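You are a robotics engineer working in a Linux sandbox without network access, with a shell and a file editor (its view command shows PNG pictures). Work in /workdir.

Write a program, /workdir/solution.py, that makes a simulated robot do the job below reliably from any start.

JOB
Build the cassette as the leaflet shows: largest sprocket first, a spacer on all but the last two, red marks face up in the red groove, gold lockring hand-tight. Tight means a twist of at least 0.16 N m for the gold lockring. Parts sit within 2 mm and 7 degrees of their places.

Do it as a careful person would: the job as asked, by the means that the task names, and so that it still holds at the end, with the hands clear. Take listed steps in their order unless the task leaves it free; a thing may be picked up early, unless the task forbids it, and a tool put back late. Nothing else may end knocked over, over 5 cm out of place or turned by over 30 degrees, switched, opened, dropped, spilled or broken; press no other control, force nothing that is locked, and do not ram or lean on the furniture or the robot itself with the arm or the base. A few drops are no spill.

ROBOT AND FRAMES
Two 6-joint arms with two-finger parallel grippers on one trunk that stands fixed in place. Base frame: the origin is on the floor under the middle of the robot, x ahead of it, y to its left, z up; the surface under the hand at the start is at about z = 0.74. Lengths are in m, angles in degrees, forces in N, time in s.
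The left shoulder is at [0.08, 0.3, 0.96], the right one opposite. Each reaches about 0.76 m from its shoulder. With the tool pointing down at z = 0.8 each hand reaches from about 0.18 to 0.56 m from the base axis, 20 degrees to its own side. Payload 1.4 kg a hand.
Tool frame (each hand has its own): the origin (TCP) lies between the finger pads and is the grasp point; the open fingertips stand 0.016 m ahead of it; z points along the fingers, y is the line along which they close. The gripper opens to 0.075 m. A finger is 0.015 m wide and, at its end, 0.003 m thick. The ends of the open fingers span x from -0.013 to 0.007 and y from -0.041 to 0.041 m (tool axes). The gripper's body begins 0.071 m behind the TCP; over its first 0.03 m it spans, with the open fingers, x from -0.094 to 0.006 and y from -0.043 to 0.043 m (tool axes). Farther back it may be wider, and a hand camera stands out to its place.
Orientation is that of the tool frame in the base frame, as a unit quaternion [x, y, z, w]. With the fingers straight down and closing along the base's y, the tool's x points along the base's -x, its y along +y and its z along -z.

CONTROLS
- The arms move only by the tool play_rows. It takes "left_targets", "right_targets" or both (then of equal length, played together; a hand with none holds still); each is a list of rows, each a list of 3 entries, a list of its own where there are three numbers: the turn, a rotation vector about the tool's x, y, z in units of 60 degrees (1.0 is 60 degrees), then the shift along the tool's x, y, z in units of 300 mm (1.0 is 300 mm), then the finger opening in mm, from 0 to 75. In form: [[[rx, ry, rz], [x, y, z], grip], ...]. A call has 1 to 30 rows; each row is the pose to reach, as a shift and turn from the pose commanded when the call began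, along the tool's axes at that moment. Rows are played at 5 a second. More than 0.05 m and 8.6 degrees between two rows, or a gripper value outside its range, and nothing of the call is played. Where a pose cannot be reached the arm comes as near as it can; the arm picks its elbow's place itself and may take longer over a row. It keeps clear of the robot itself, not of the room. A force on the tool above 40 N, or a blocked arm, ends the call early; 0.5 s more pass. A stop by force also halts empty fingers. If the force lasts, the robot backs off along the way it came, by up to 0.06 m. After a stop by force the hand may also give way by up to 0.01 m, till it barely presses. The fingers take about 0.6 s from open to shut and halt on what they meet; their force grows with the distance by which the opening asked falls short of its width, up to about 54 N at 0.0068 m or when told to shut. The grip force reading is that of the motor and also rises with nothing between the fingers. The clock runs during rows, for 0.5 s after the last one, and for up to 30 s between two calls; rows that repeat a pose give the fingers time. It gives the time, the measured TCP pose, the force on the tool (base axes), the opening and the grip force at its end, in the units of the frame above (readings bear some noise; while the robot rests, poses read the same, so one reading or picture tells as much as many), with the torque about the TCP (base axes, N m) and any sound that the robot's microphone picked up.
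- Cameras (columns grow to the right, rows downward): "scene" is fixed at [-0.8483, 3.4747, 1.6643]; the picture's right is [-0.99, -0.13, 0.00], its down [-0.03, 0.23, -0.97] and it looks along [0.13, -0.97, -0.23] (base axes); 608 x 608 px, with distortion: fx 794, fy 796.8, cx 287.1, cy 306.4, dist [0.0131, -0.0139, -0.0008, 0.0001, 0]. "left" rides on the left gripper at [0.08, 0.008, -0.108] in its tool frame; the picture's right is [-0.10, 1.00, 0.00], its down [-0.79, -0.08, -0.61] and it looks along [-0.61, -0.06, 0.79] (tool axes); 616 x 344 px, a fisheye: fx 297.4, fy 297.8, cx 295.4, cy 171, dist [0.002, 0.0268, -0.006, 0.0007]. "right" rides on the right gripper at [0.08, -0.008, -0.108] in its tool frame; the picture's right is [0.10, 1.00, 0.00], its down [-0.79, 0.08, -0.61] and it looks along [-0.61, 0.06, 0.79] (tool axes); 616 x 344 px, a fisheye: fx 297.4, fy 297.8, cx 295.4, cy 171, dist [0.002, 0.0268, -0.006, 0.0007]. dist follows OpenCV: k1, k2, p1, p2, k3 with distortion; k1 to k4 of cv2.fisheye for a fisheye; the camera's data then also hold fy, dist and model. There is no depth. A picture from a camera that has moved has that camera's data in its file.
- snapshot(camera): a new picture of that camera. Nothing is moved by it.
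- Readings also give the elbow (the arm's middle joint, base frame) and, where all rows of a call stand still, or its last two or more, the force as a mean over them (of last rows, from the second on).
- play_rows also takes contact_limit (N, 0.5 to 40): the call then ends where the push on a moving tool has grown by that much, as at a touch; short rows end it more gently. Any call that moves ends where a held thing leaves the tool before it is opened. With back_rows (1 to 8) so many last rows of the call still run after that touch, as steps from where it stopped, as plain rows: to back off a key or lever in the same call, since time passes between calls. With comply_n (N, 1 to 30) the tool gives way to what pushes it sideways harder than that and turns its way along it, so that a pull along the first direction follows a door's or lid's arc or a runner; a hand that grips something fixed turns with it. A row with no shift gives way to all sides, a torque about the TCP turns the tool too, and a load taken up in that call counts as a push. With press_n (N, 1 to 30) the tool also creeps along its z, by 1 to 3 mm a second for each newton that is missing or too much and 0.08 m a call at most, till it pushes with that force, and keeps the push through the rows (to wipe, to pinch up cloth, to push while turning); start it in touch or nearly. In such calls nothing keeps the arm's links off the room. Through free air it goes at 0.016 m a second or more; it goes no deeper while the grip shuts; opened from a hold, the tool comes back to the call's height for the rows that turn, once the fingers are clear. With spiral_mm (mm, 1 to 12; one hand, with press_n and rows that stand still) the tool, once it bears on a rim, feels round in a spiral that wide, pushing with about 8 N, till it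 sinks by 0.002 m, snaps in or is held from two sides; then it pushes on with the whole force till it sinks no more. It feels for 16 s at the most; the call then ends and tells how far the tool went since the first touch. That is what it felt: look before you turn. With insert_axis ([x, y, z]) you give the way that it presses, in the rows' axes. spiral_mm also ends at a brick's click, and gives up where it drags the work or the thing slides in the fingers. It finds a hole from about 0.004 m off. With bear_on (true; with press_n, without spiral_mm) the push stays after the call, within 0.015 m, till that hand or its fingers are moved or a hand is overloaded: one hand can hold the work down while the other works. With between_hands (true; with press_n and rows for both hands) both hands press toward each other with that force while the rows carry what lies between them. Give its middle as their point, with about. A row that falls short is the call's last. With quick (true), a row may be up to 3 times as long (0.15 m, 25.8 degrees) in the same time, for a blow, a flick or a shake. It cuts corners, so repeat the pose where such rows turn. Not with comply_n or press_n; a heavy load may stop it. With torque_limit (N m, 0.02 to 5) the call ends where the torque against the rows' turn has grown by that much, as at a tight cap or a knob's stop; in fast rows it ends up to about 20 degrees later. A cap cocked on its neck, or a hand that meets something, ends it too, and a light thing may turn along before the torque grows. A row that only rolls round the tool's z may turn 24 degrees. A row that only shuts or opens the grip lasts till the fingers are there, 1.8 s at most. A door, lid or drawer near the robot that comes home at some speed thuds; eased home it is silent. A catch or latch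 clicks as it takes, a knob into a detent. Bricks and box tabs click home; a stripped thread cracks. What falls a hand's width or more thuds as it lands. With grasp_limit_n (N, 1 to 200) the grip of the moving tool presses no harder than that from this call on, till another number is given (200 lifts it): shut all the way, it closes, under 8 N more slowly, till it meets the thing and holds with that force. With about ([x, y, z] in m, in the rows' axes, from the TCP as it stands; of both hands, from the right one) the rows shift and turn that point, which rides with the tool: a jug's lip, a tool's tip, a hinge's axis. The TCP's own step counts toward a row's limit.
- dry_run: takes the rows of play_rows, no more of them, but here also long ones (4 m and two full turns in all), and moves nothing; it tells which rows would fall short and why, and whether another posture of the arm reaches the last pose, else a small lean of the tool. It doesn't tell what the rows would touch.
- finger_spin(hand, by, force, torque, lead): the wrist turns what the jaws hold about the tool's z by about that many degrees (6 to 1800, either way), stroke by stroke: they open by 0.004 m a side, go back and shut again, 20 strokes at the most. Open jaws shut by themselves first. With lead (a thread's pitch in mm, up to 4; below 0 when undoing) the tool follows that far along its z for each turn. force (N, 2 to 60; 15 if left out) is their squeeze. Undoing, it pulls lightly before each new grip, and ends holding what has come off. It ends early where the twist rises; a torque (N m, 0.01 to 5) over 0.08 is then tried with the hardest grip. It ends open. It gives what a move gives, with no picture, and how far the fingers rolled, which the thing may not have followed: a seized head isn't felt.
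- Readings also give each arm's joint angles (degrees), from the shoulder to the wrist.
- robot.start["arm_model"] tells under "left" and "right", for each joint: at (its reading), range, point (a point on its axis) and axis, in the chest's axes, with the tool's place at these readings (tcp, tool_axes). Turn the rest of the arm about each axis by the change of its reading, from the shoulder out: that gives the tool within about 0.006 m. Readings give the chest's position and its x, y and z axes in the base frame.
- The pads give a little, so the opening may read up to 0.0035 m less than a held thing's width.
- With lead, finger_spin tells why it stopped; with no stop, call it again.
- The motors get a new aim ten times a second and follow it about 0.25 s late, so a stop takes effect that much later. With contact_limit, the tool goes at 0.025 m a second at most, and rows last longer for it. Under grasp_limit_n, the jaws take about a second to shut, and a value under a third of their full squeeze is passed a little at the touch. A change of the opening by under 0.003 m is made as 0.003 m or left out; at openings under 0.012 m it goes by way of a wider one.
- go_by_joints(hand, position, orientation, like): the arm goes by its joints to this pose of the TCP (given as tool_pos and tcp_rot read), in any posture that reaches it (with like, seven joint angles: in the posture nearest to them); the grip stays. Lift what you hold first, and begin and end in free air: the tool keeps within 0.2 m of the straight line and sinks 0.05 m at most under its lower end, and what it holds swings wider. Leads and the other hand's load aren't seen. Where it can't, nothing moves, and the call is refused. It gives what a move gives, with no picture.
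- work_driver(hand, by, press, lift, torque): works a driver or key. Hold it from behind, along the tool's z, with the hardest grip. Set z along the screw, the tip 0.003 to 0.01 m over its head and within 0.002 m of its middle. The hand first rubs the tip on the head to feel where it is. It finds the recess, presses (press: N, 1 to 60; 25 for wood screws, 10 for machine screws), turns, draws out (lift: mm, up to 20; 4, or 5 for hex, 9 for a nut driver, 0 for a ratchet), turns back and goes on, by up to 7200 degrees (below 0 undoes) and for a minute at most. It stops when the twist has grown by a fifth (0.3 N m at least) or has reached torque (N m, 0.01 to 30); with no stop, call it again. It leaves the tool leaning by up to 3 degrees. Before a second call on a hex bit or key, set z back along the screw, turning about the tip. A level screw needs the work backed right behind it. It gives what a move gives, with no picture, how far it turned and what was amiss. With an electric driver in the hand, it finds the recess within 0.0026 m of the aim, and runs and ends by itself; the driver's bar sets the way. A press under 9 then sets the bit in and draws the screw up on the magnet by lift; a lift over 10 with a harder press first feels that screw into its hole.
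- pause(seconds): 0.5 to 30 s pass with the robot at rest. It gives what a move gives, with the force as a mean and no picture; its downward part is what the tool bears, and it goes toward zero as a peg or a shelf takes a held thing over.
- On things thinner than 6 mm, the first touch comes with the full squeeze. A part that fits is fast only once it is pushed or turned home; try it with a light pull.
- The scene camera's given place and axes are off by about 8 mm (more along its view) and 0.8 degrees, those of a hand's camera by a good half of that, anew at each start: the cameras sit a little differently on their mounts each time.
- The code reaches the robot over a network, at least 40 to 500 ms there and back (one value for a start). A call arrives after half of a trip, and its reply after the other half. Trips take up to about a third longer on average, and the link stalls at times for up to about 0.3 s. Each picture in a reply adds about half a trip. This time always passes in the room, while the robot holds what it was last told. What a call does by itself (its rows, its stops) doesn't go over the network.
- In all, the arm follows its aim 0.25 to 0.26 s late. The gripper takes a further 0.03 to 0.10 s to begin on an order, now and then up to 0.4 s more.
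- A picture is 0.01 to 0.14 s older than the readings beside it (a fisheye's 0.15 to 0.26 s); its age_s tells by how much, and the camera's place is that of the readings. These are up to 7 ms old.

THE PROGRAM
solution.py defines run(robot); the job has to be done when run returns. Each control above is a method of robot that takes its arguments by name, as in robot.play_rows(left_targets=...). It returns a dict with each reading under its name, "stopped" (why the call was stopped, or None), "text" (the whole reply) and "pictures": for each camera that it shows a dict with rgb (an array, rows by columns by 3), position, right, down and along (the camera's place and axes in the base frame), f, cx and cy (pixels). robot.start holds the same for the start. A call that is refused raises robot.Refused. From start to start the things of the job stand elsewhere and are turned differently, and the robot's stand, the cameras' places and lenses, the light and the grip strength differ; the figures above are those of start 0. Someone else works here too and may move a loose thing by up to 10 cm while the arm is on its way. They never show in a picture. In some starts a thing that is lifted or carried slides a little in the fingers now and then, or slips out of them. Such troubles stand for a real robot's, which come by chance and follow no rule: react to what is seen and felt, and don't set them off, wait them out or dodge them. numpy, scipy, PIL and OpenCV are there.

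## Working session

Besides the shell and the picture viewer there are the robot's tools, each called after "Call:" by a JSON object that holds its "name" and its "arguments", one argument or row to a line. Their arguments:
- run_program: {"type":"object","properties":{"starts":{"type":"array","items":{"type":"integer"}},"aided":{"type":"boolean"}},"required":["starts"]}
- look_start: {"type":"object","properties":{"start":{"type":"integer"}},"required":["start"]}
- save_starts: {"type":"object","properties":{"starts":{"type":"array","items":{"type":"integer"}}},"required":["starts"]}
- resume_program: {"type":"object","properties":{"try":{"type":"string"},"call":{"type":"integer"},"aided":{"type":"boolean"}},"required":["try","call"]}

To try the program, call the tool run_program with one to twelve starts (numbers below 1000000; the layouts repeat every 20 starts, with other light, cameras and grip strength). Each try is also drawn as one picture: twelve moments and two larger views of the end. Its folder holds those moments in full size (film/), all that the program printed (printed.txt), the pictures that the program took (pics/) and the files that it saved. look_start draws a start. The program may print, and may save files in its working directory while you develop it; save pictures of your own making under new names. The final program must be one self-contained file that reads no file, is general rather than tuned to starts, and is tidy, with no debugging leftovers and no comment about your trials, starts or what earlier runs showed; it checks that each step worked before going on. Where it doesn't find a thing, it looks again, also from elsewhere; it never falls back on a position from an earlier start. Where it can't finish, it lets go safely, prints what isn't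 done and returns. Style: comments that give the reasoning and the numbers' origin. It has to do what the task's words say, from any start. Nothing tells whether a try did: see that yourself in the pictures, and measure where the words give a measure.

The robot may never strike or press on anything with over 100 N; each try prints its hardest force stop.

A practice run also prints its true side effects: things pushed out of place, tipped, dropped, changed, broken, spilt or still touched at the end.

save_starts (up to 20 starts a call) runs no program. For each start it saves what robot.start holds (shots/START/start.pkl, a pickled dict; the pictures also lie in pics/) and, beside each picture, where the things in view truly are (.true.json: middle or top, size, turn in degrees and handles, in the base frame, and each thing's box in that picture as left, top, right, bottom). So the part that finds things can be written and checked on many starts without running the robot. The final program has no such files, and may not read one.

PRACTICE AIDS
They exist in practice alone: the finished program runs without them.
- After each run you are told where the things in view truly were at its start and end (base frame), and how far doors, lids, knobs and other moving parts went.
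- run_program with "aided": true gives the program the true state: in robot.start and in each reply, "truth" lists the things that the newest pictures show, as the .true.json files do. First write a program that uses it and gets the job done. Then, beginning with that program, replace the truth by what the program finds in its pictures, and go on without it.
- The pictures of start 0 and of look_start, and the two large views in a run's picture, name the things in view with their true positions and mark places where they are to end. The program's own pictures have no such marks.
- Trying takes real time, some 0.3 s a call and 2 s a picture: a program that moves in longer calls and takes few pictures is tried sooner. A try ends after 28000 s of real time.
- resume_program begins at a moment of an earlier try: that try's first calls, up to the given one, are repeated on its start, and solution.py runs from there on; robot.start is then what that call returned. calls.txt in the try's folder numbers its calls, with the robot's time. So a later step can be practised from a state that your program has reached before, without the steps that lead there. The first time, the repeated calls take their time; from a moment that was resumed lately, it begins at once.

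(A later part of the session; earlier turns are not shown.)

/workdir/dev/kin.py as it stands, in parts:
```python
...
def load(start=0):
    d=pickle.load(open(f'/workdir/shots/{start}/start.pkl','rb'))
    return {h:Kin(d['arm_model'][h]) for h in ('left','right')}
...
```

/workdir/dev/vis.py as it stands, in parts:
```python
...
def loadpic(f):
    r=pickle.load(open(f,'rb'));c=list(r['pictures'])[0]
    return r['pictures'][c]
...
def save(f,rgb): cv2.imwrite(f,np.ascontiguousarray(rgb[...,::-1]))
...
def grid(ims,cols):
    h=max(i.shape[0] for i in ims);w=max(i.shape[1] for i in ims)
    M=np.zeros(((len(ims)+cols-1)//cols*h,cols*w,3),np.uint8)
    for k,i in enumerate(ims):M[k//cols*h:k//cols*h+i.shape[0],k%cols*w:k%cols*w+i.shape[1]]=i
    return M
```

```bash
cd /workdir; cat dev/kin.py dev/lib0.py dev/vis.py; cat solution.py
```

```text
import numpy as np, pickle
from scipy.spatial.transform import Rotation as Rot
from scipy.optimize import least_squares
class Kin:
    def __init__(s,m,chest=np.array([0,0,0.96])):
        s.at=np.array(m['at']); s.pt=np.array(m['point'])+chest; s.ax=np.array(m['axis'],float); s.rng=np.array(m['range'])
        s.tcp=np.array(m['tcp'])+chest; s.R=Rot.from_matrix(np.array(m['tool_axes']).T).as_matrix()
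        s.idx=[0,1,3,4,5,6]
    def fk(s,q,all=False):
        R=np.eye(3);t=np.zeros(3);pts=[];axs=[]
        for i in s.idx:
            a=s.ax[i]/np.linalg.norm(s.ax[i])
            pts.append(R@s.pt[i]+t);axs.append(R@a)
            Ri=Rot.from_rotvec(a*np.radians(q[i]-s.at[i])).as_matrix()
            t=t+R@(s.pt[i]-Ri@s.pt[i]);R=R@Ri
        if all: return R@s.tcp+t,R@s.R,pts,axs
        return R@s.tcp+t,R@s.R
    def ik(s,p,R,q0=None):
        q0=s.at if q0 is None else np.array(q0,float)
        def full(x):
            q=np.zeros(7);q[s.idx]=x;return q
        def f(x):
            pp,RR=s.fk(full(x))
            return np.r_[(pp-p)*1000,np.degrees(Rot.from_matrix(RR@R.T).as_rotvec())*3]
        lo,hi=s.rng[s.idx].T
        r=least_squares(f,np.clip(q0[s.idx],lo+.1,hi-.1),bounds=(lo,hi))
        return full(r.x),np.linalg.norm(r.fun)
def load(start=0):
    d=pickle.load(open(f'/workdir/shots/{start}/start.pkl','rb'))
    return {h:Kin(d['arm_model'][h]) for h in ('left','right')}
def frame(z,xhint):
    z=np.array(z,float);z/=np.linalg.norm(z)
    x=np.array(xhint,float);x-=z*(x@z);x/=np.linalg.norm(x)
    return np.c_[x,np.cross(z,x),z]
import numpy as np, pickle, json, cv2
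from scipy.spatial.transform import Rotation as Rot, Slerp
def frame(z,xhint):
    z=np.array(z,float);z/=np.linalg.norm(z)
    x=np.array(xhint,float);x=x-z*(x@z);x/=np.linalg.norm(x)
    return np.c_[x,np.cross(z,x),z]
def rv(v): return Rot.from_rotvec(np.radians(v)).as_matrix()
def ang(R): return np.degrees(Rot.from_matrix(R).as_rotvec())
DOWN=frame([0,0,-1],[-1,0,0])
class Arm:
    def __init__(s,robot,h):
        s.robot=robot;s.h=h;s.last=robot.start
        s.p=np.array([0.4,0.3 if h=='left' else -0.3,0.883]);s.p,s.R=s.read();s.g=75
    def read(s,r=None):
        r=r or s.last
        return np.array(r[s.h+'_tool_pos']),Rot.from_quat(r[s.h+'_tcp_rot']).as_matrix()
    def rows(s,poses):
        return [[list(map(float,ang(s.R.T@R)/60)),list(map(float,s.R.T@(p-s.p)/0.3)),float(g)] for p,R,g in poses]
    def move(s,p=None,R=None,g=None,step=0.03,astep=7,hold=1,**kw):
        p=s.p if p is None else np.array(p,float);R=s.R if R is None else R;g=s.g if g is None else g
        a=ang(s.R.T@R)
        n=max(1,int(np.ceil(max(np.linalg.norm(p-s.p)/step,np.linalg.norm(a)/astep))))
        poses=[(s.p+(p-s.p)*k/n,s.R@rv(a*k/n),g) for k in range(1,n+1)]+[(p,R,g)]*hold
        while poses:
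            part,poses=poses[:30],poses[30:]
            s.last=s.robot.play_rows(**{s.h+'_targets':s.rows(part)},**kw)
            s.p,s.R,s.g=part[-1]
            if s.last['stopped']: print('STOP',s.last['text']);break
        pp,RR=s.read()
        print(s.h,'cmd',s.p.round(4),'err',((pp-s.p)*1000).round(1),ang(RR@s.R.T).round(1),'F',s.last[s.h+'_contact_force'],'q',s.last[s.h+'_joint angles'],'open',s.last[s.h+'_opening'],list(s.last.get('pictures',{})))
        return s.last
    def look(s,cam,target,up=(0,0,1)):
        "tool pose that puts camera at cam looking at target"
        al=np.array(target,float)-cam;al/=np.linalg.norm(al)
        sg=1 if s.h=='left' else -1
        Rc=np.array([[-0.10*sg,1,0],[-.79,-.08*sg,-.61],[-.61,-.06*sg,.79]]).T
        u,_,vt=np.linalg.svd(Rc);Rc=u@vt
        dn=np.array(up,float);dn=dn-al*(dn@al);dn/=np.linalg.norm(dn)
        Rw=np.c_[np.cross(dn,al),dn,al]
        R=Rw@Rc.T
        return np.array(cam)-R@np.array([0.08,0.008*sg,-0.108]),R
N=[0]
def snap(robot,cam,name):
    r=robot.snapshot(camera=cam)
    pickle.dump(r,open(f'{name}.pkl','wb'))
    return r
from kin import Kin
class Arm2(Arm):
    def __init__(s,robot,h):
        Arm.__init__(s,robot,h)
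        am=robot.start.get('arm_model')
        s.K=Kin(am[h]);s.q=np.array(robot.start[h+'_joint angles'])
    def move(s,p=None,R=None,g=None,**kw):
        p=s.p if p is None else np.array(p,float);R=s.R if R is None else R
        q,e=s.K.ik(p,R,s.q)
        if e>1: print('UNREACHABLE',p,q.round(),e);return s.last
        s.q=q
        return Arm.move(s,p,R,g,**kw)
    def jmove(s,p,R,g=None,seed=None,hold=1):
        g=s.g if g is None else g
        q0,_=s.K.ik(s.p,s.R,s.q)
        q,e=s.K.ik(np.array(p,float),R,q0 if seed is None else seed)
        if e>1: print('UNREACHABLE',p,q.round(),e);return s.last
        n=2
        while True:
            P=[s.K.fk(q0+(q-q0)*k/n) for k in range(n+1)]
            if all(np.linalg.norm(a[0]-b[0])<0.035 and np.linalg.norm(ang(a[1].T@b[1]))<8 for a,b in zip(P,P[1:])):break
            n+=1
        poses=[(a,b,g) for a,b in P[1:]]+[(np.array(p,float),R,g)]*hold
        while poses:
            part,poses=poses[:30],poses[30:]
            s.last=s.robot.play_rows(**{s.h+'_targets':s.rows(part)})
            s.p,s.R,s.g=part[-1]
            if s.last['stopped']: print('STOP',s.last['text']);break
        s.q=q
        pp,RR=s.read()
        print(s.h,'jcmd',s.p.round(4),'err',((pp-s.p)*1000).round(1),ang(RR@s.R.T).round(1),'F',s.last[s.h+'_contact_force'],'q',s.last[s.h+'_joint angles'])
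        return s.last
from scipy.optimize import least_squares
def camframe(h):
    sg=1 if h=='left' else -1
    Rc=np.array([[-0.10*sg,1,0],[-.79,-.08*sg,-.61],[-.61,-.06*sg,.79]]).T
    u,_,vt=np.linalg.svd(Rc)
    return np.array([0.08,0.008*sg,-0.108]),u@vt
def lookq(K,h,cam,target,dirc=(0,-0.15,1),seeds=None,w=300):
    tc,Rc=camframe(h);dirc=np.array(dirc,float);dirc/=np.linalg.norm(dirc)
    lo,hi=K.rng[K.idx].T
    best=None
    for roll in seeds or (0,-90,90):
        def full(x):
            q=np.zeros(7);q[K.idx]=x;return q
        def f(x):
            p,R=K.fk(full(x));c=p+R@tc;d=np.array(target)-c;d=(R@Rc).T@d/np.linalg.norm(d)
            return np.r_[(c-cam)*w,(d-dirc)*100,(x[5]-roll)*0.01]
        r=least_squares(f,[30,40,80,20,90,roll],bounds=(lo+4,hi-4))
        if best is None or r.cost<best[0]:best=(r.cost,full(r.x))
    p,R=K.fk(best[1])
    print('look',np.round(cam,3),'->',(p+R@tc).round(3),'tcp',p.round(3),'z',R[:,2].round(2),best[1].round(),round(best[0],1))
    return p,R,best[1]
SPH=np.array([[0,0,.008,.01],[-.01,0,-.015,.018],[-.02,0,-.04,.028],[-.055,0,-.055,.035],[-.02,0,-.075,.045],[-.07,0,-.08,.045],[-.044,0,-.12,.035],[-.044,0,-.17,.035],[.088,0,-.118,.022],[.04,0,-.12,.012]])
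def clearance(K,q,hub):
    p,R,pts,axs=K.fk(q,True)
    S=np.vstack([np.c_[SPH[:,:3]@R.T+p,SPH[:,3]]]+[np.r_[pts[2]+(pts[3]-pts[2])*t,.04] for t in (0,.33,.66,1)])
    x,y,z,r=S[:,0]-hub[0],S[:,1]-hub[1],S[:,2],S[:,3]
    box=lambda x0,x1,y0,y1,z1:np.sqrt(np.maximum(0,np.maximum(x0-x,x-x1))**2+np.maximum(0,np.maximum(y0-y,y-y1))**2+np.maximum(0,z-z1)**2)
    d=[z-.775,box(-.03,.03,-.03,.03,.92),box(-.04,.04,.17,.32,.89),box(-.17,0,.2,.29,.84),box(-.07,.02,-.31,-.18,.875),box(-.15,0,-.29,-.2,.83),(.13+(z-.745)*.6-x)*.85+np.maximum(0,z-1.02),S[:,0]-.13+np.r_[np.zeros(len(SPH)),1,1,1,0]]
    return (np.min(d,0)-r).min()
def watchdog(sec):
    import threading,os,time,sys
    def w():
        time.sleep(sec);print('WATCHDOG');sys.stdout.flush();os._exit(3)
    t=threading.Timer(sec,lambda:(print('WATCHDOG',flush=True),os._exit(3)));t.daemon=True;t.start()
import numpy as np,cv2,pickle,json
from scipy.spatial.transform import Rotation as Rot
def proj_c(P,pic,fs=1.0):
    r=np.hypot(P[...,0],P[...,1]);th=np.arctan2(r,P[...,2]);k=pic['dist'];t2=th*th
    td=th*(1+t2*(k[0]+t2*(k[1]+t2*(k[2]+t2*k[3]))));s=td/np.maximum(r,1e-12)*fs
    return np.stack([pic['f']*s*P[...,0]+pic['cx'],pic['fy']*s*P[...,1]+pic['cy']],-1)
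def rays(uv,pic):
    uv=np.asarray(uv,float);x=(uv[...,0]-pic['cx'])/pic['f'];y=(uv[...,1]-pic['cy'])/pic['fy'];td=np.hypot(x,y);th=td.copy();k=pic['dist']
    for _ in range(8):
        t2=th*th;th=td/(1+t2*(k[0]+t2*(k[1]+t2*(k[2]+t2*k[3]))))
    s=np.sin(th)/np.maximum(td,1e-12)
    return np.stack([x*s,y*s,np.cos(th)],-1)
def campose(pic):
    R=np.c_[pic['right'],pic['down'],pic['along']];u,_,vt=np.linalg.svd(R)
    return np.array(pic['position'],float),u@vt
def loadpic(f):
    r=pickle.load(open(f,'rb'));c=list(r['pictures'])[0]
    return r['pictures'][c]
def loadpng(f):
    p=json.load(open(f[:-4]+'.json'));p['rgb']=cv2.imread(f)[...,::-1].copy();return p
def save(f,rgb): cv2.imwrite(f,np.ascontiguousarray(rgb[...,::-1]))
def rect(pic,o,ex,ey,half,n,pose=None):
    "orthographic resampling of plane through o"
    c,R=pose or campose(pic);g=np.linspace(-half,half,n)
    P=np.array(o)+g[None,:,None]*np.array(ex)+g[:,None,None]*np.array(ey)
    uv=proj_c((P-c)@R,pic).astype(np.float32)
    return cv2.remap(pic['rgb'],uv[...,0],uv[...,1],cv2.INTER_CUBIC)
def zoom(pic,target,half,n,up=(0,0,1),pose=None):
    c,R=pose or campose(pic);d=np.array(target)-c;d/=np.linalg.norm(d);ex=np.cross(d,up);ex/=np.linalg.norm(ex)
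    return rect(pic,target,ex,np.cross(d,ex),half,n,pose)
def grid(ims,cols):
    h=max(i.shape[0] for i in ims);w=max(i.shape[1] for i in ims)
    M=np.zeros(((len(ims)+cols-1)//cols*h,cols*w,3),np.uint8)
    for k,i in enumerate(ims):M[k//cols*h:k//cols*h+i.shape[0],k%cols*w:k%cols*w+i.shape[1]]=i
    return M
import sys;sys.path.insert(0,'/workdir/dev')
from lib0 import *
def run(robot):
    watchdog(600)
    A={h:Arm2(robot,h) for h in ('left','right')}
    T={t['name']:t['centre'] for t in robot.start['truth']}
    hub=np.array(T['gold lockring'])+[.145,.042,0]
    rng=np.random.default_rng(1);log=[]
    def sn(a,tag):
        r=robot.snapshot(camera=a.h);log.append(dict(h=a.h,tag=tag,pic=r['pictures'][a.h],read={k:v for k,v in a.last.items() if k not in('truth','text')},cmd=(a.p,a.R),q=a.q))
    for h,a in A.items():a.move([0.3,0.36 if h=='left' else -0.36,0.95],g=0)
    for h,a in A.items():
        sg=1 if h=='left' else -1;K=a.K;tc,Rc=camframe(h);n=0
        lo,hi=K.rng.T
        pegs=np.array([[hub[0]+x,hub[1]+y,.765] for x in (-.155,-.08,-.005) for y in (-.122,.122)]+[[hub[0],hub[1],.77],[hub[0],hub[1],.91]])
        for _ in range(20000):
            if n>=22:break
            q=rng.uniform(np.maximum(lo+3*(hi>lo),[0,0,0,25,-85,30,-115]),np.minimum(hi-3*(hi>lo),[60,70,0,145,85,150,115]))
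            p,R=K.fk(q);c=p+R@tc
            if c[2]>1.08 or sg*p[1]<-0.1:continue
            d=(pegs-c)@(R@Rc);th=np.arctan2(np.hypot(d[:,0],d[:,1]),d[:,2]);uv=d[:,:2]/np.hypot(d[:,0],d[:,1])[:,None]*th[:,None]*297
            vis=(np.abs(uv[:,0])<270)&(np.abs(uv[:,1])<150)&((uv[:,1]<-30)|(np.abs(uv[:,0])>40+.7*(uv[:,1]+30)))
            if vis[:6].sum()<4 or not vis[6:].all():continue
            if min(clearance(K,a.q+(q-a.q)*t,hub) for t in np.linspace(0.05,1,20))<0.02:continue
            a.jmove(p,R,seed=q,hold=2);sn(a,'rand');n+=1
        if h=='left':
            q=a.q;a.jmove([0.35,0.15,1.0],frame([1,0,-1],[0,0,-1]))
            a.jmove(hub*[1,1,0]+[-.06,0,.95],frame([1,0,0],[0,1,0]),seed=[50,40,0,120,-70,140,-90],hold=2);sn(a,'step')
            for ax in range(3):
                for d in [1]*4+[-1]*6+[1]*2:
                    a.move(a.p+np.eye(3)[ax]*d*0.001,hold=1)
                    if ax<3: sn(a,'step')
        a.jmove([0.35,0.25*sg,1.0],frame([1,0,-1],[0,0,-1]))
        a.jmove([0.3,0.36*sg,0.95],DOWN)
    pickle.dump(dict(log=log,hub=hub,start={k:v for k,v in robot.start.items()}),open('log.pkl','wb'))
```

```bash
cd /workdir; cat dev/fit0.py dev/cal1.py; cat /tmp/fake.py
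```

```text
from vis import *
from scipy.optimize import least_squares
from scipy.ndimage import map_coordinates
def circle(c,r,n,a0=0,a1=2*np.pi):
    a=np.linspace(a0,a1,n,endpoint=False)+0.01
    return np.array(c)+r*np.c_[np.cos(a),np.sin(a),0*a],np.c_[-np.sin(a),np.cos(a),0*a]
def line(a,b,n):
    a=np.array(a,float);b=np.array(b,float);t=(np.arange(n)+.5)/n
    return a+(b-a)*t[:,None],np.tile((b-a)/np.linalg.norm(b-a),(n,1))
def prep(pic):
    if 'lin' not in pic:
        im=pic['rgb'].astype(np.float32);pic['lin']=im
        b=cv2.GaussianBlur(np.sqrt(im+8),(0,0),1.3)
        gx=cv2.Sobel(b,-1,1,0)/8;gy=cv2.Sobel(b,-1,0,1)/8
        a=(gx*gx-gy*gy).sum(2);c=(2*gx*gy).sum(2);m=(gx*gx+gy*gy).sum(2)+0.15**2
        pic['fld']=np.dstack([a/m,c/m]);pic['fldb']=cv2.GaussianBlur(pic['fld'],(0,0),1.5)
def uvn(P,T,pic,pose):
    c,R=pose;u=proj_c((P-c)@R,pic);t=proj_c((P+T*1e-4-c)@R,pic)-u;t/=np.linalg.norm(t,axis=-1,keepdims=True)+1e-12
    return u,np.stack([t[...,1],-t[...,0]],-1)
def score(P,T,pic,pose,key='fldb'):
    u,n=uvn(P,T,pic,pose);F=pic[key];i=np.round(u).astype(int);ok=(i[:,0]>0)&(i[:,0]<615)&(i[:,1]>0)&(i[:,1]<343)
    f=F[i[ok,1],i[ok,0]];n=n[ok]
    return (f[:,0]*(n[:,0]**2-n[:,1]**2)+f[:,1]*2*n[:,0]*n[:,1]).sum()
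def edges(pic,u,n,rng,pol=None):
    s=np.arange(-rng-1.5,rng+1.51,0.25);t=np.c_[-n[:,1],n[:,0]]
    pr=0
    for k in (-.8,0,.8):
        q=(u[:,None]+s[None,:,None]*n[:,None]+k*t[:,None]).astype(np.float32)
        pr=pr+cv2.remap(pic['lin'],q[...,0],q[...,1],cv2.INTER_CUBIC)/3
    d=pr[:,6:]-pr[:,:-6];s=s[3:-3];m=np.linalg.norm(d,axis=2)
    if pol is not None: m=np.where(pol[:,None]*d.sum(2)>=0,m,0)
    w=m*np.exp(-.5*(s/rng/0.8)**2)
    pk=np.zeros_like(m,bool);pk[:,1:-1]=(m[:,1:-1]>=m[:,:-2])&(m[:,1:-1]>m[:,2:])
    k=np.clip(np.argmax(w*pk,1),1,len(s)-2);I=np.arange(len(u));a,b,c=m[I,k-1],m[I,k],m[I,k+1]
    off=s[k]+0.25*np.clip(0.5*(a-c)/np.minimum(a-2*b+c,-1e-6),-1,1)
    ok=pk[I,k]&(b>12)&(u[:,0]>4)&(u[:,0]<611)&(u[:,1]>4)&(u[:,1]<339)
    return off,ok,b
def apply(pose,x): return pose[0]+x[:3]/1000,Rot.from_rotvec(np.radians(x[3:6])).as_matrix()@pose[1]
def coarse(P,T,pic,pose,rng=6):
    best=(-1,pose)
    for a in np.arange(-rng,rng+.1,.6):
        for b in np.arange(-rng,rng+.1,.6):
            for c in (-3,-1.5,0,1.5,3):
                ps=(pose[0],pose[1]@Rot.from_rotvec(np.radians([a,b,c])).as_matrix());s=score(P,T,pic,ps)
                if s>best[0]:best=(s,ps)
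    return best[1]
def refine(P,T,pic,pose,rngs=(8,6,4,3,2,2),pol=None):
    for rng in rngs:
        u,n=uvn(P,T,pic,pose);off,ok,b=edges(pic,u,n,rng,pol);tg=u+off[:,None]*n
        def f(x):
            c,R=apply(pose,x);return np.r_[((proj_c((P[ok]-c)@R,pic)-tg[ok])*n[ok]).sum(1),x*0.02]
        r=least_squares(f,np.zeros(6),loss='cauchy',f_scale=rng/4);pose=apply(pose,r.x)
    return pose,(np.abs(r.fun[:-6])<.6).sum(),ok.sum()
def overlay(pic,P,pose,scale=2,col=(0,255,0),im=None):
    if im is None: im=cv2.resize(pic['rgb'],None,fx=scale,fy=scale,interpolation=cv2.INTER_CUBIC)
    for q in proj_c((P-pose[0])@pose[1],pic):
        x,y=np.round((q+.5)*scale-.5).astype(int)
        if 0<=x<im.shape[1] and 0<=y<im.shape[0]: im[y,x]=col
    return im
from fit0 import *
import sys
from kin import Kin
from lib0 import camframe
g=dict(pegr=15.0,pegz=765.5,plx=53.0,ply=63.1,plz=767.8,capr=7.7,capz=919,holer=25.67,holez=878.4,hr=1.24,gw=3.9,gr=16.1)
def model(hub,c,near=True):
    L=[];c=(c-[hub[0],hub[1],0])*1000;az=np.arctan2(c[1],c[0])
    for x in (-155,-80,-5):
        for y in (-122,122): L.append(circle([x,y,g['pegz']],g['pegr'],30)+(-1,))
    X,Y,Z=g['plx'],g['ply'],g['plz']
    C=[[-X,-Y,Z],[X,-Y,Z],[X,Y,Z],[-X,Y,Z]]
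    for i in range(4):L.append(line(C[i],C[(i+1)%4],15)+(0,))
    if near:
        if c[2]>940:L.append(circle([0,0,g['capz']],g['capr'],30,az+1.3,az+2*np.pi-1.3)+(-1,))
        for k in range(-3,4):
            a=(k+np.round(az/(np.pi/8)))*np.pi/8;L.append(circle([g['holer']*np.cos(a),g['holer']*np.sin(a),g['holez']],g['hr'],6)+(-1,))
        if np.cos(az)<-.4:
            for sg in (-1,1): L.append(line([-g['gr'],sg*g['gw'],887],[-g['gr'],sg*g['gw'],916],15)+(0,))
    P=np.vstack([l[0] for l in L])/1000+[hub[0],hub[1],0];T=np.vstack([l[1] for l in L])
    return P,T,np.concatenate([[l[2]]*len(l[0]) for l in L])
def feats(K,q):
    p,R,pts,axs=K.fk(q,True)
    M=[(1.0,(pts[1]+pts[2])/2,1),(0.9,(pts[2]+pts[3])/2,2),(0.4,pts[4],3),(0.35,pts[5],4),(0.5,p+R@[-.04,0,-.09],5)]
    tau=np.array([sum(np.cross(c-pts[j],[0,0,-9.81*m])@axs[j] for m,c,k in M if k>=j) for j in range(6)])
    return np.array(pts),np.array(axs),tau
def pred(e,x,mode=2):
    c,R=campose(e['pic']);c=c+R@x[6:9]/1000;R=R@Rot.from_rotvec(np.radians(x[9:12])).as_matrix()
    d=x[:6].copy()
    if mode>0:d=d+x[12:18]*e['tau']
    if mode>1:d=d+x[18:24]*np.tanh(e['tau']/0.05)+x[24:30]*e['dir']
    for j in range(5,-1,-1):
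        Q=Rot.from_rotvec(e['axs'][j]*np.radians(d[j])).as_matrix();c=e['pts'][j]+Q@(c-e['pts'][j]);R=Q@R
    return c,R
def perr(a,b):return np.r_[(a[0]-b[0])*1000,np.degrees(Rot.from_matrix(a[1]@b[1].T).as_rotvec())]
def fitmodel(E,mode):
    sd=np.r_[[2]*6,[4]*3,[.5]*3,[1]*6,[1]*6,[1]*6]
    f=lambda x:np.r_[np.concatenate([perr(pred(e,x,mode),e['pose'])*[1,1,1,4,4,4] for e in E]),x/sd]
    return least_squares(f,np.zeros(30),loss='cauchy',f_scale=2).x
if __name__=='__main__':
  for run in sys.argv[1:]:
    D=pickle.load(open(f'/workdir/runs/{run}/log.pkl','rb'));hub=D['hub']
    for h in ('left','right'):
        K=Kin(D['start']['arm_model'][h]);E=[e for e in D['log'] if e['h']==h];prev=K.at;dr=np.zeros(6)
        for e in E:
            q=np.array(e['read'][h+'_joint angles']);e['pts'],e['axs'],e['tau']=feats(K,q);dq=(q-prev)[K.idx];dr=np.where(np.abs(dq)>.5,np.sign(dq),dr);e['dir']=dr;prev=q
            prep(e['pic'])
            if e['tag']=='rand':
                p0=campose(e['pic']);P,T,_=model(hub,p0[0],False);e['pose'],e['n'],_=refine(P,T,e['pic'],coarse(P,T,e['pic'],p0,7))
        ER=[e for e in E if e['tag']=='rand']
        for it in range(2):
            x=fitmodel(ER,1)
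            for e in (E if it else ER):
                p0=pred(e,x,1);P,T,_=model(hub,p0[0],False);p0=refine(P,T,e['pic'],p0,(6,4,3,2))[0];P,T,_=model(hub,p0[0]);e['pose'],e['n'],_=refine(P,T,e['pic'],p0,(3,2,2,1.5))
            # focal scale
            best=[]
            for k in (.99,.995,1,1.005,1.01):
                n=0
                for e in ER[:10]:
                    pic=dict(e['pic']);pic['f']*=k;pic['fy']*=k;P,T,_=model(hub,e['pose'][0]);n+=refine(P,T,pic,e['pose'],(2,1.5))[1]
                best.append(n)
            a=np.polyfit([-.01,-.005,0,.005,.01],best,2);k=1+np.clip(-a[1]/2/a[0],-.01,.01)
            for e in E:e['pic']['f']*=k;e['pic']['fy']*=k
        print(run,h,'f',E[0]['pic']['f'],best)
        for e in E:P,T,_=model(hub,e['pose'][0]);e['pose'],e['n'],_=refine(P,T,e['pic'],e['pose'],(2,1.5,1.5))
        for mode in (0,1,2):
            x=fitmodel(ER,mode);r=np.array([perr(e['pose'],pred(e,x,mode)) for e in ER]);print(' mode',mode,'mad*1.5',(np.median(np.abs(r),0)*1.5).round(2),'\n  ',*[x[i:i+6].round(2) for i in range(0,12+9*mode if mode!=1 else 18,6)])
    for e in D['log']:
        for k in('lin','fld','fldb'):e['pic'].pop(k)
    pickle.dump(D,open(f'/tmp/{run}.pkl','wb'))
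import sys,pickle,numpy as np,json
sys.path.insert(0,'/workdir');sys.path.insert(0,'/workdir/dev')
import os;os.chdir('/tmp')
class F:
    start=pickle.load(open('/workdir/shots/13/start.pkl','rb'))
    start['truth']=json.load(open('/workdir/shots/13/pics/000_right.true.json'))['things']
    def play_rows(s,**k): return s.start
    def snapshot(s,**k): return s.start
import solution
solution.run(F())
```

View /workdir/start0/pics/000_left.png

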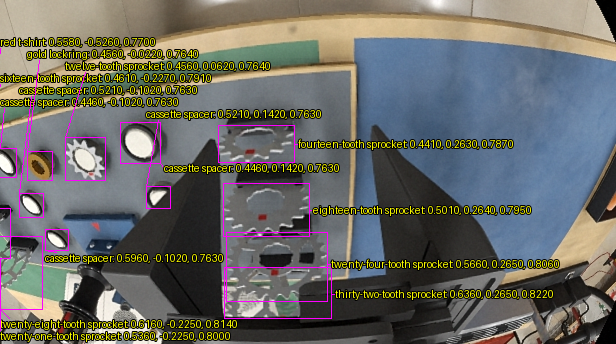

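```bash
cd /workdir; ls runs/006_start13 runs/006_start13/pics | head -80; cat > /tmp/m.py <<'E'
import sys;sys.path.insert(0,'/workdir/dev')
from vis import *
import glob
fs=sorted(glob.glob('/workdir/runs/006_start13/a*.pkl'))
print(len(fs))
ims=[loadpic(f)['rgb'] for f in fs[:12]]
save('/workdir/view/a.png',grid(ims,3))
E
python /tmp/m.py
```

```text
runs/006_start13:
a01.pkl
a02.pkl
a03.pkl
a04.pkl
a05.pkl
a06.pkl
a07.pkl
a08.pkl
a09.pkl
a10.pkl
a11.pkl
a12.pkl
a13.pkl
a14.pkl
a15.pkl
a16.pkl
a17.pkl
a18.pkl
a19.pkl
a20.pkl
a21.pkl
calls.txt
film
film.png
pics
printed.txt
solution.py

runs/006_start13/pics:
000_left.json
000_left.png
000_right.json
000_right.png
000_scene.json
000_scene.png
005_right.json
005_right.png
007_right.json
007_right.png
010_right.json
010_right.png
012_right.json
012_right.png
016_right.json
016_right.png
018_right.json
018_right.png
022_right.json
022_right.png
024_right.json
024_right.png
027_right.json
027_right.png
029_right.json
029_right.png
031_right.json
031_right.png
034_right.json
034_right.png
036_right.json
036_right.png
038_right.json
038_right.png
044_right.json
044_right.png
046_right.json
046_right.png
050_right.json
050_right.png
052_right.json
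052_right.png
054_left.json
054_left.png
056_right.json
056_right.png
059_right.json
059_right.png
21
```

View /workdir/view/a.png

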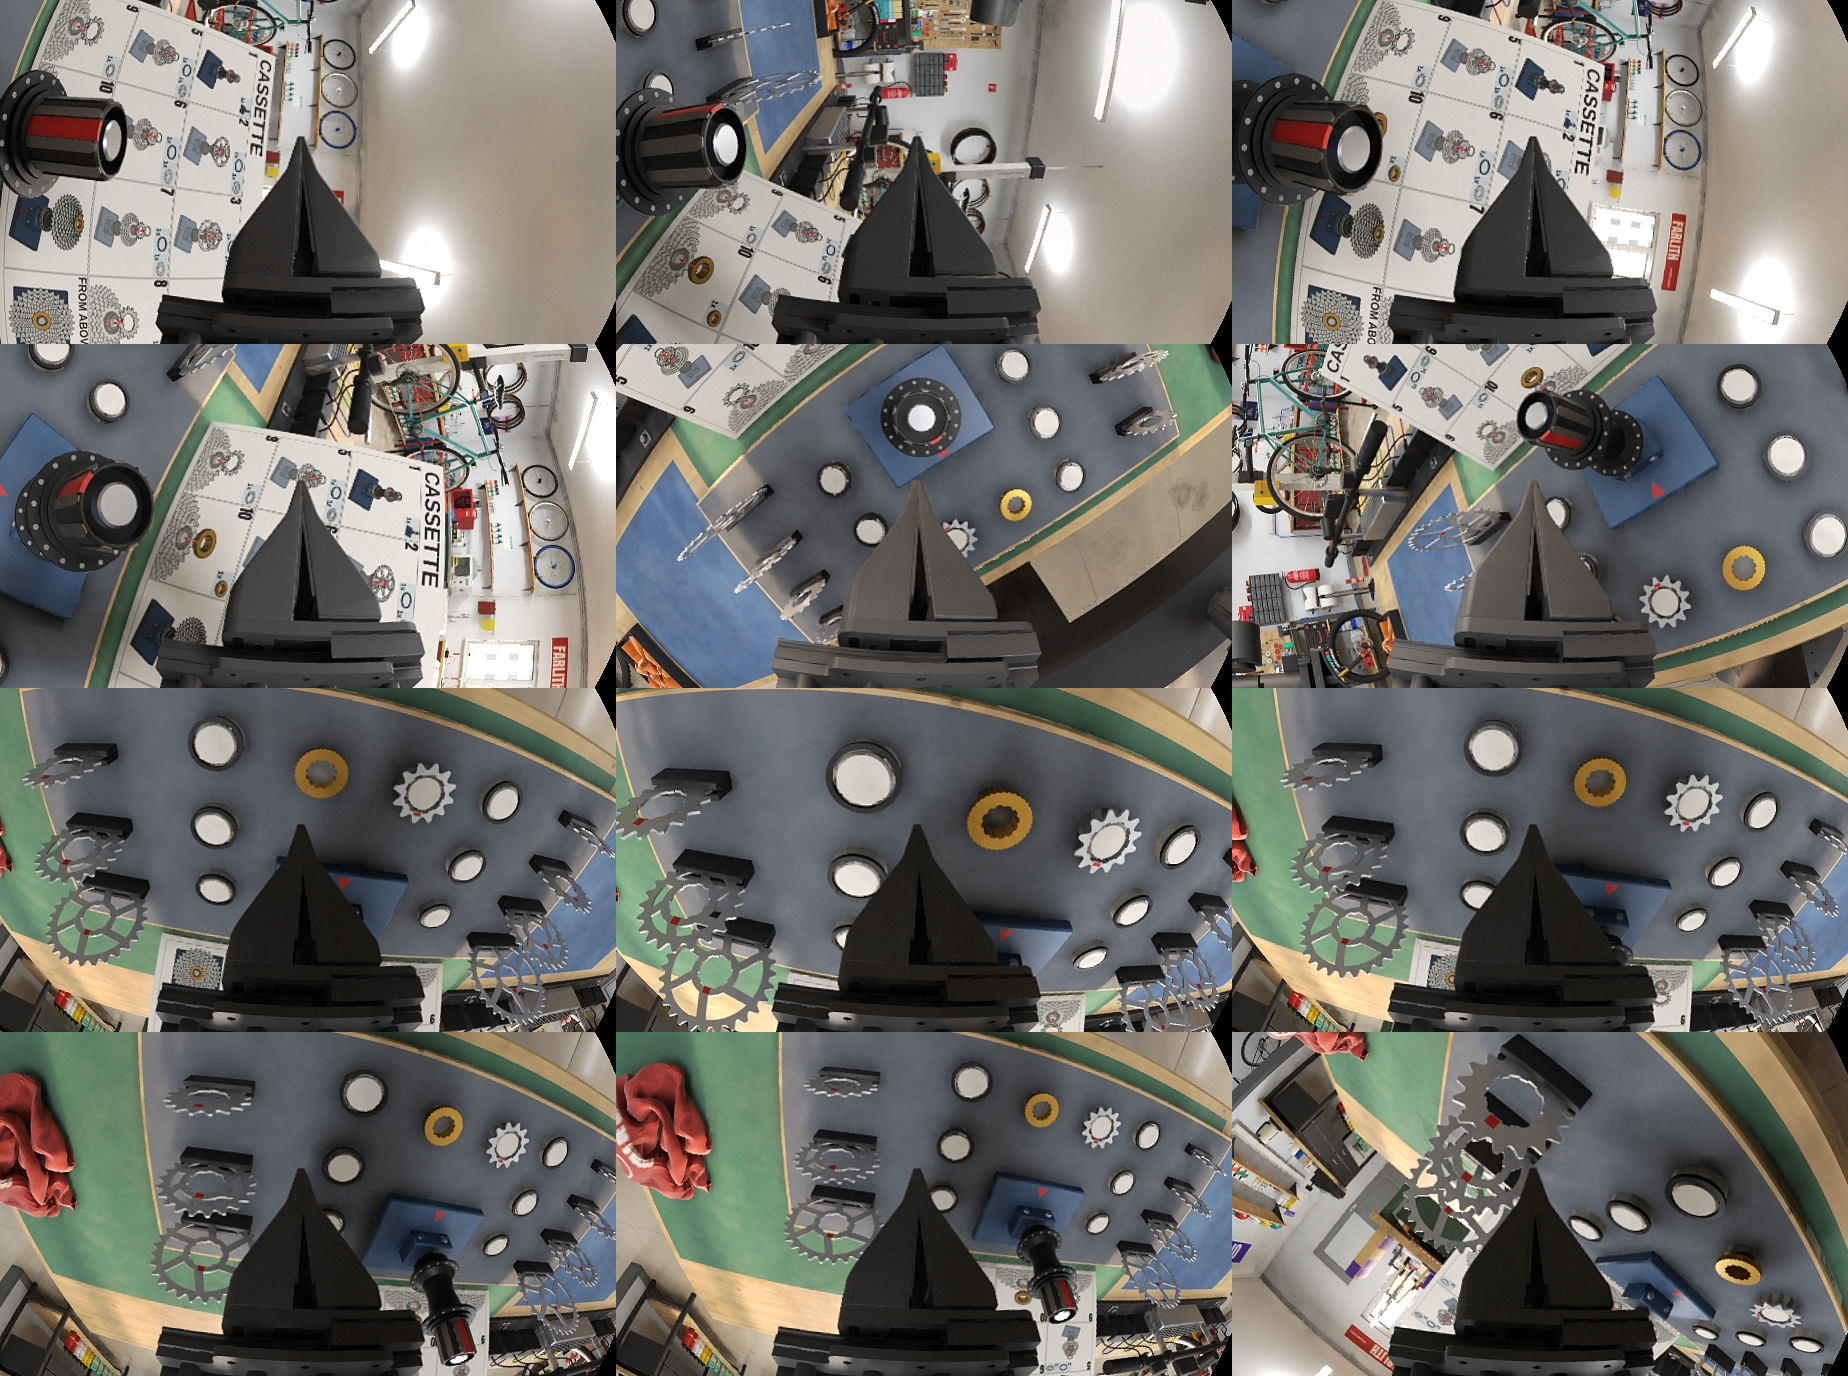

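```bash
cd /workdir; cat > /tmp/m.py <<'E'
import sys;sys.path.insert(0,'/workdir/dev')
from vis import *
import glob
fs=sorted(glob.glob('/workdir/runs/006_start13/a*.pkl'))
ims=[loadpic(f)['rgb'] for f in fs[12:]]
save('/workdir/view/a.png',grid(ims,3))
E
python /tmp/m.py; cat runs/006_start13/solution.py; python -c "
import pickle;d=pickle.load(open('shots/13/start.pkl','rb'));print(d['arm_model']['left']);print(d.keys())"
```

```text
import sys;sys.path.insert(0,'/workdir/dev')
from lib0 import *
def run(robot):
    L=Arm2(robot,'left');R=Arm2(robot,'right')
    L.move([0.33,0.35,0.97])
    R.move([0.33,-0.3,0.97],g=0)
    hub=np.array([0.501,-0.03,0.919])
    n=[0]
    def sn(c='right'):
        n[0]+=1;snap(robot,c,f'a{n[0]:02d}')
    # views of the hub, target at the sides of the picture
    for cam,dc,sd in [([-0.12,-0.03,0.06],(-.7,-.1,1),(90,)),([-0.02,-0.13,0.06],(-.7,-.1,1),(90,)),([-0.11,-0.03,0.05],(-.7,-.1,1),None),([-0.08,-0.02,0.09],(-.7,-.1,1),None),([-0.03,-0.04,0.11],(-.7,-.1,1),None),([0.0,-0.09,0.07],(-.7,-.1,1),None),([-0.02,-0.12,0.03],(.7,-.1,1),None),([-0.06,-0.06,0.1],(.7,-.1,1),None),([-0.0,-0.01,0.17],(0,-.35,1),None),([-0.1,-0.08,0.12],(0,-.35,1),None)]:
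        p,Rr,q=lookq(R.K,'right',hub+cam,hub,seeds=sd,dirc=dc)
        if p[2]<0.935:print('low');continue
        R.jmove(p,Rr,seed=q);sn()
    R.jmove([0.33,-0.25,0.97],DOWN)
    # pegs and racks
    for p in ([0.36,-0.08,0.86],[0.36,-0.12,0.80],[0.36,-0.12,0.86],[0.36,-0.20,0.90],[0.36,-0.20,0.95]):
        R.move(p,DOWN);sn()
    for cam,t in [([0.22,-0.25,0.88],[0.361,-0.277,0.79]),([0.29,-0.25,0.93],[0.436,-0.275,0.80]),([0.36,-0.25,0.98],[0.516,-0.275,0.81])]:
        p,Rr,q=lookq(R.K,'right',np.array(cam),t,seeds=(0,),dirc=(-.1,-.35,1))
        if p[2]<0.825:print('low');continue
        R.jmove(p,Rr,seed=q);sn()
    # other gripper
    R.jmove([0.33,-0.25,0.97],DOWN)
    P=np.array([0.48,0.15,1.06])
    L.jmove(P,frame([1,0,0],[0,-1,0]),g=30)
    for cam in ([-0.04,-0.25,0.0],[-0.04,-0.2,0.1]):
        p,Rr,q=lookq(R.K,'right',P+cam,P-[0.04,0,0],dirc=(.6,-.1,1),seeds=(0,90))
        R.jmove(p,Rr,seed=q);sn()
    L.jmove(P,frame([1,0,0],[0,0,-1]),g=30)
    p,Rr,q=lookq(R.K,'right',P+[-0.04,-0.25,0.0],P-[0.04,0,0],dirc=(.6,-.1,1),seeds=(0,90))
    R.jmove(p,Rr,seed=q);sn()
    L.move(g=0,hold=4);sn();sn('left')
    L.move(g=75,hold=4);sn()
    L.jmove(P,frame([1,0,0],[0,1,0]),g=0);sn()
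{'at': [0.2, 27.04, 0.0, 93.63, 58.95, 90.31, -0.2], 'range': [[-148.0, 173.0], [-88.0, 118.0], [0.0, 0.0], [2.0, 175.0], [-88.0, 88.0], [2.0, 178.0], [-118.0, 118.0]], 'point': [[0.06, 0.3, -0.0409], [0.08, 0.2999, 0.0], [0.08, 0.2999, 0.0], [0.2, 0.2995, 0.2351], [0.4414, 0.2986, 0.1617], [0.4813, 0.2985, 0.088], [0.4421, 0.2988, 0.0525]], 'axis': [[0.0, 0.0, -1.0], [0.0036, 1.0, 0.0], [0.0, 0.0, 0.0], [0.0036, 1.0, 0.0], [0.0036, 1.0, 0.0], [1.0, -0.0036, 0.0065], [-0.0066, -0.0053, 1.0]], 'slides': [False, False, False, False, False, False, False], 'tcp': [0.3989, 0.2998, -0.0788], 'tool_axes': [[-1.0, 0.0071, -0.0065], [0.007, 1.0, 0.0054], [0.0066, 0.0053, -1.0]]}
dict_keys(['stopped', 'text', 'time', 'left_tool_pos', 'left_tcp_rot', 'left_contact_force', 'left_ft_torque', 'left_opening', 'left_finger_force', 'left_joint angles', 'left_elbow', 'right_tool_pos', 'right_tcp_rot', 'right_contact_force', 'right_ft_torque', 'right_opening', 'right_finger_force', 'right_joint angles', 'right_elbow', 'chest position', 'chest axes', 'pictures', 'arm_model'])
```

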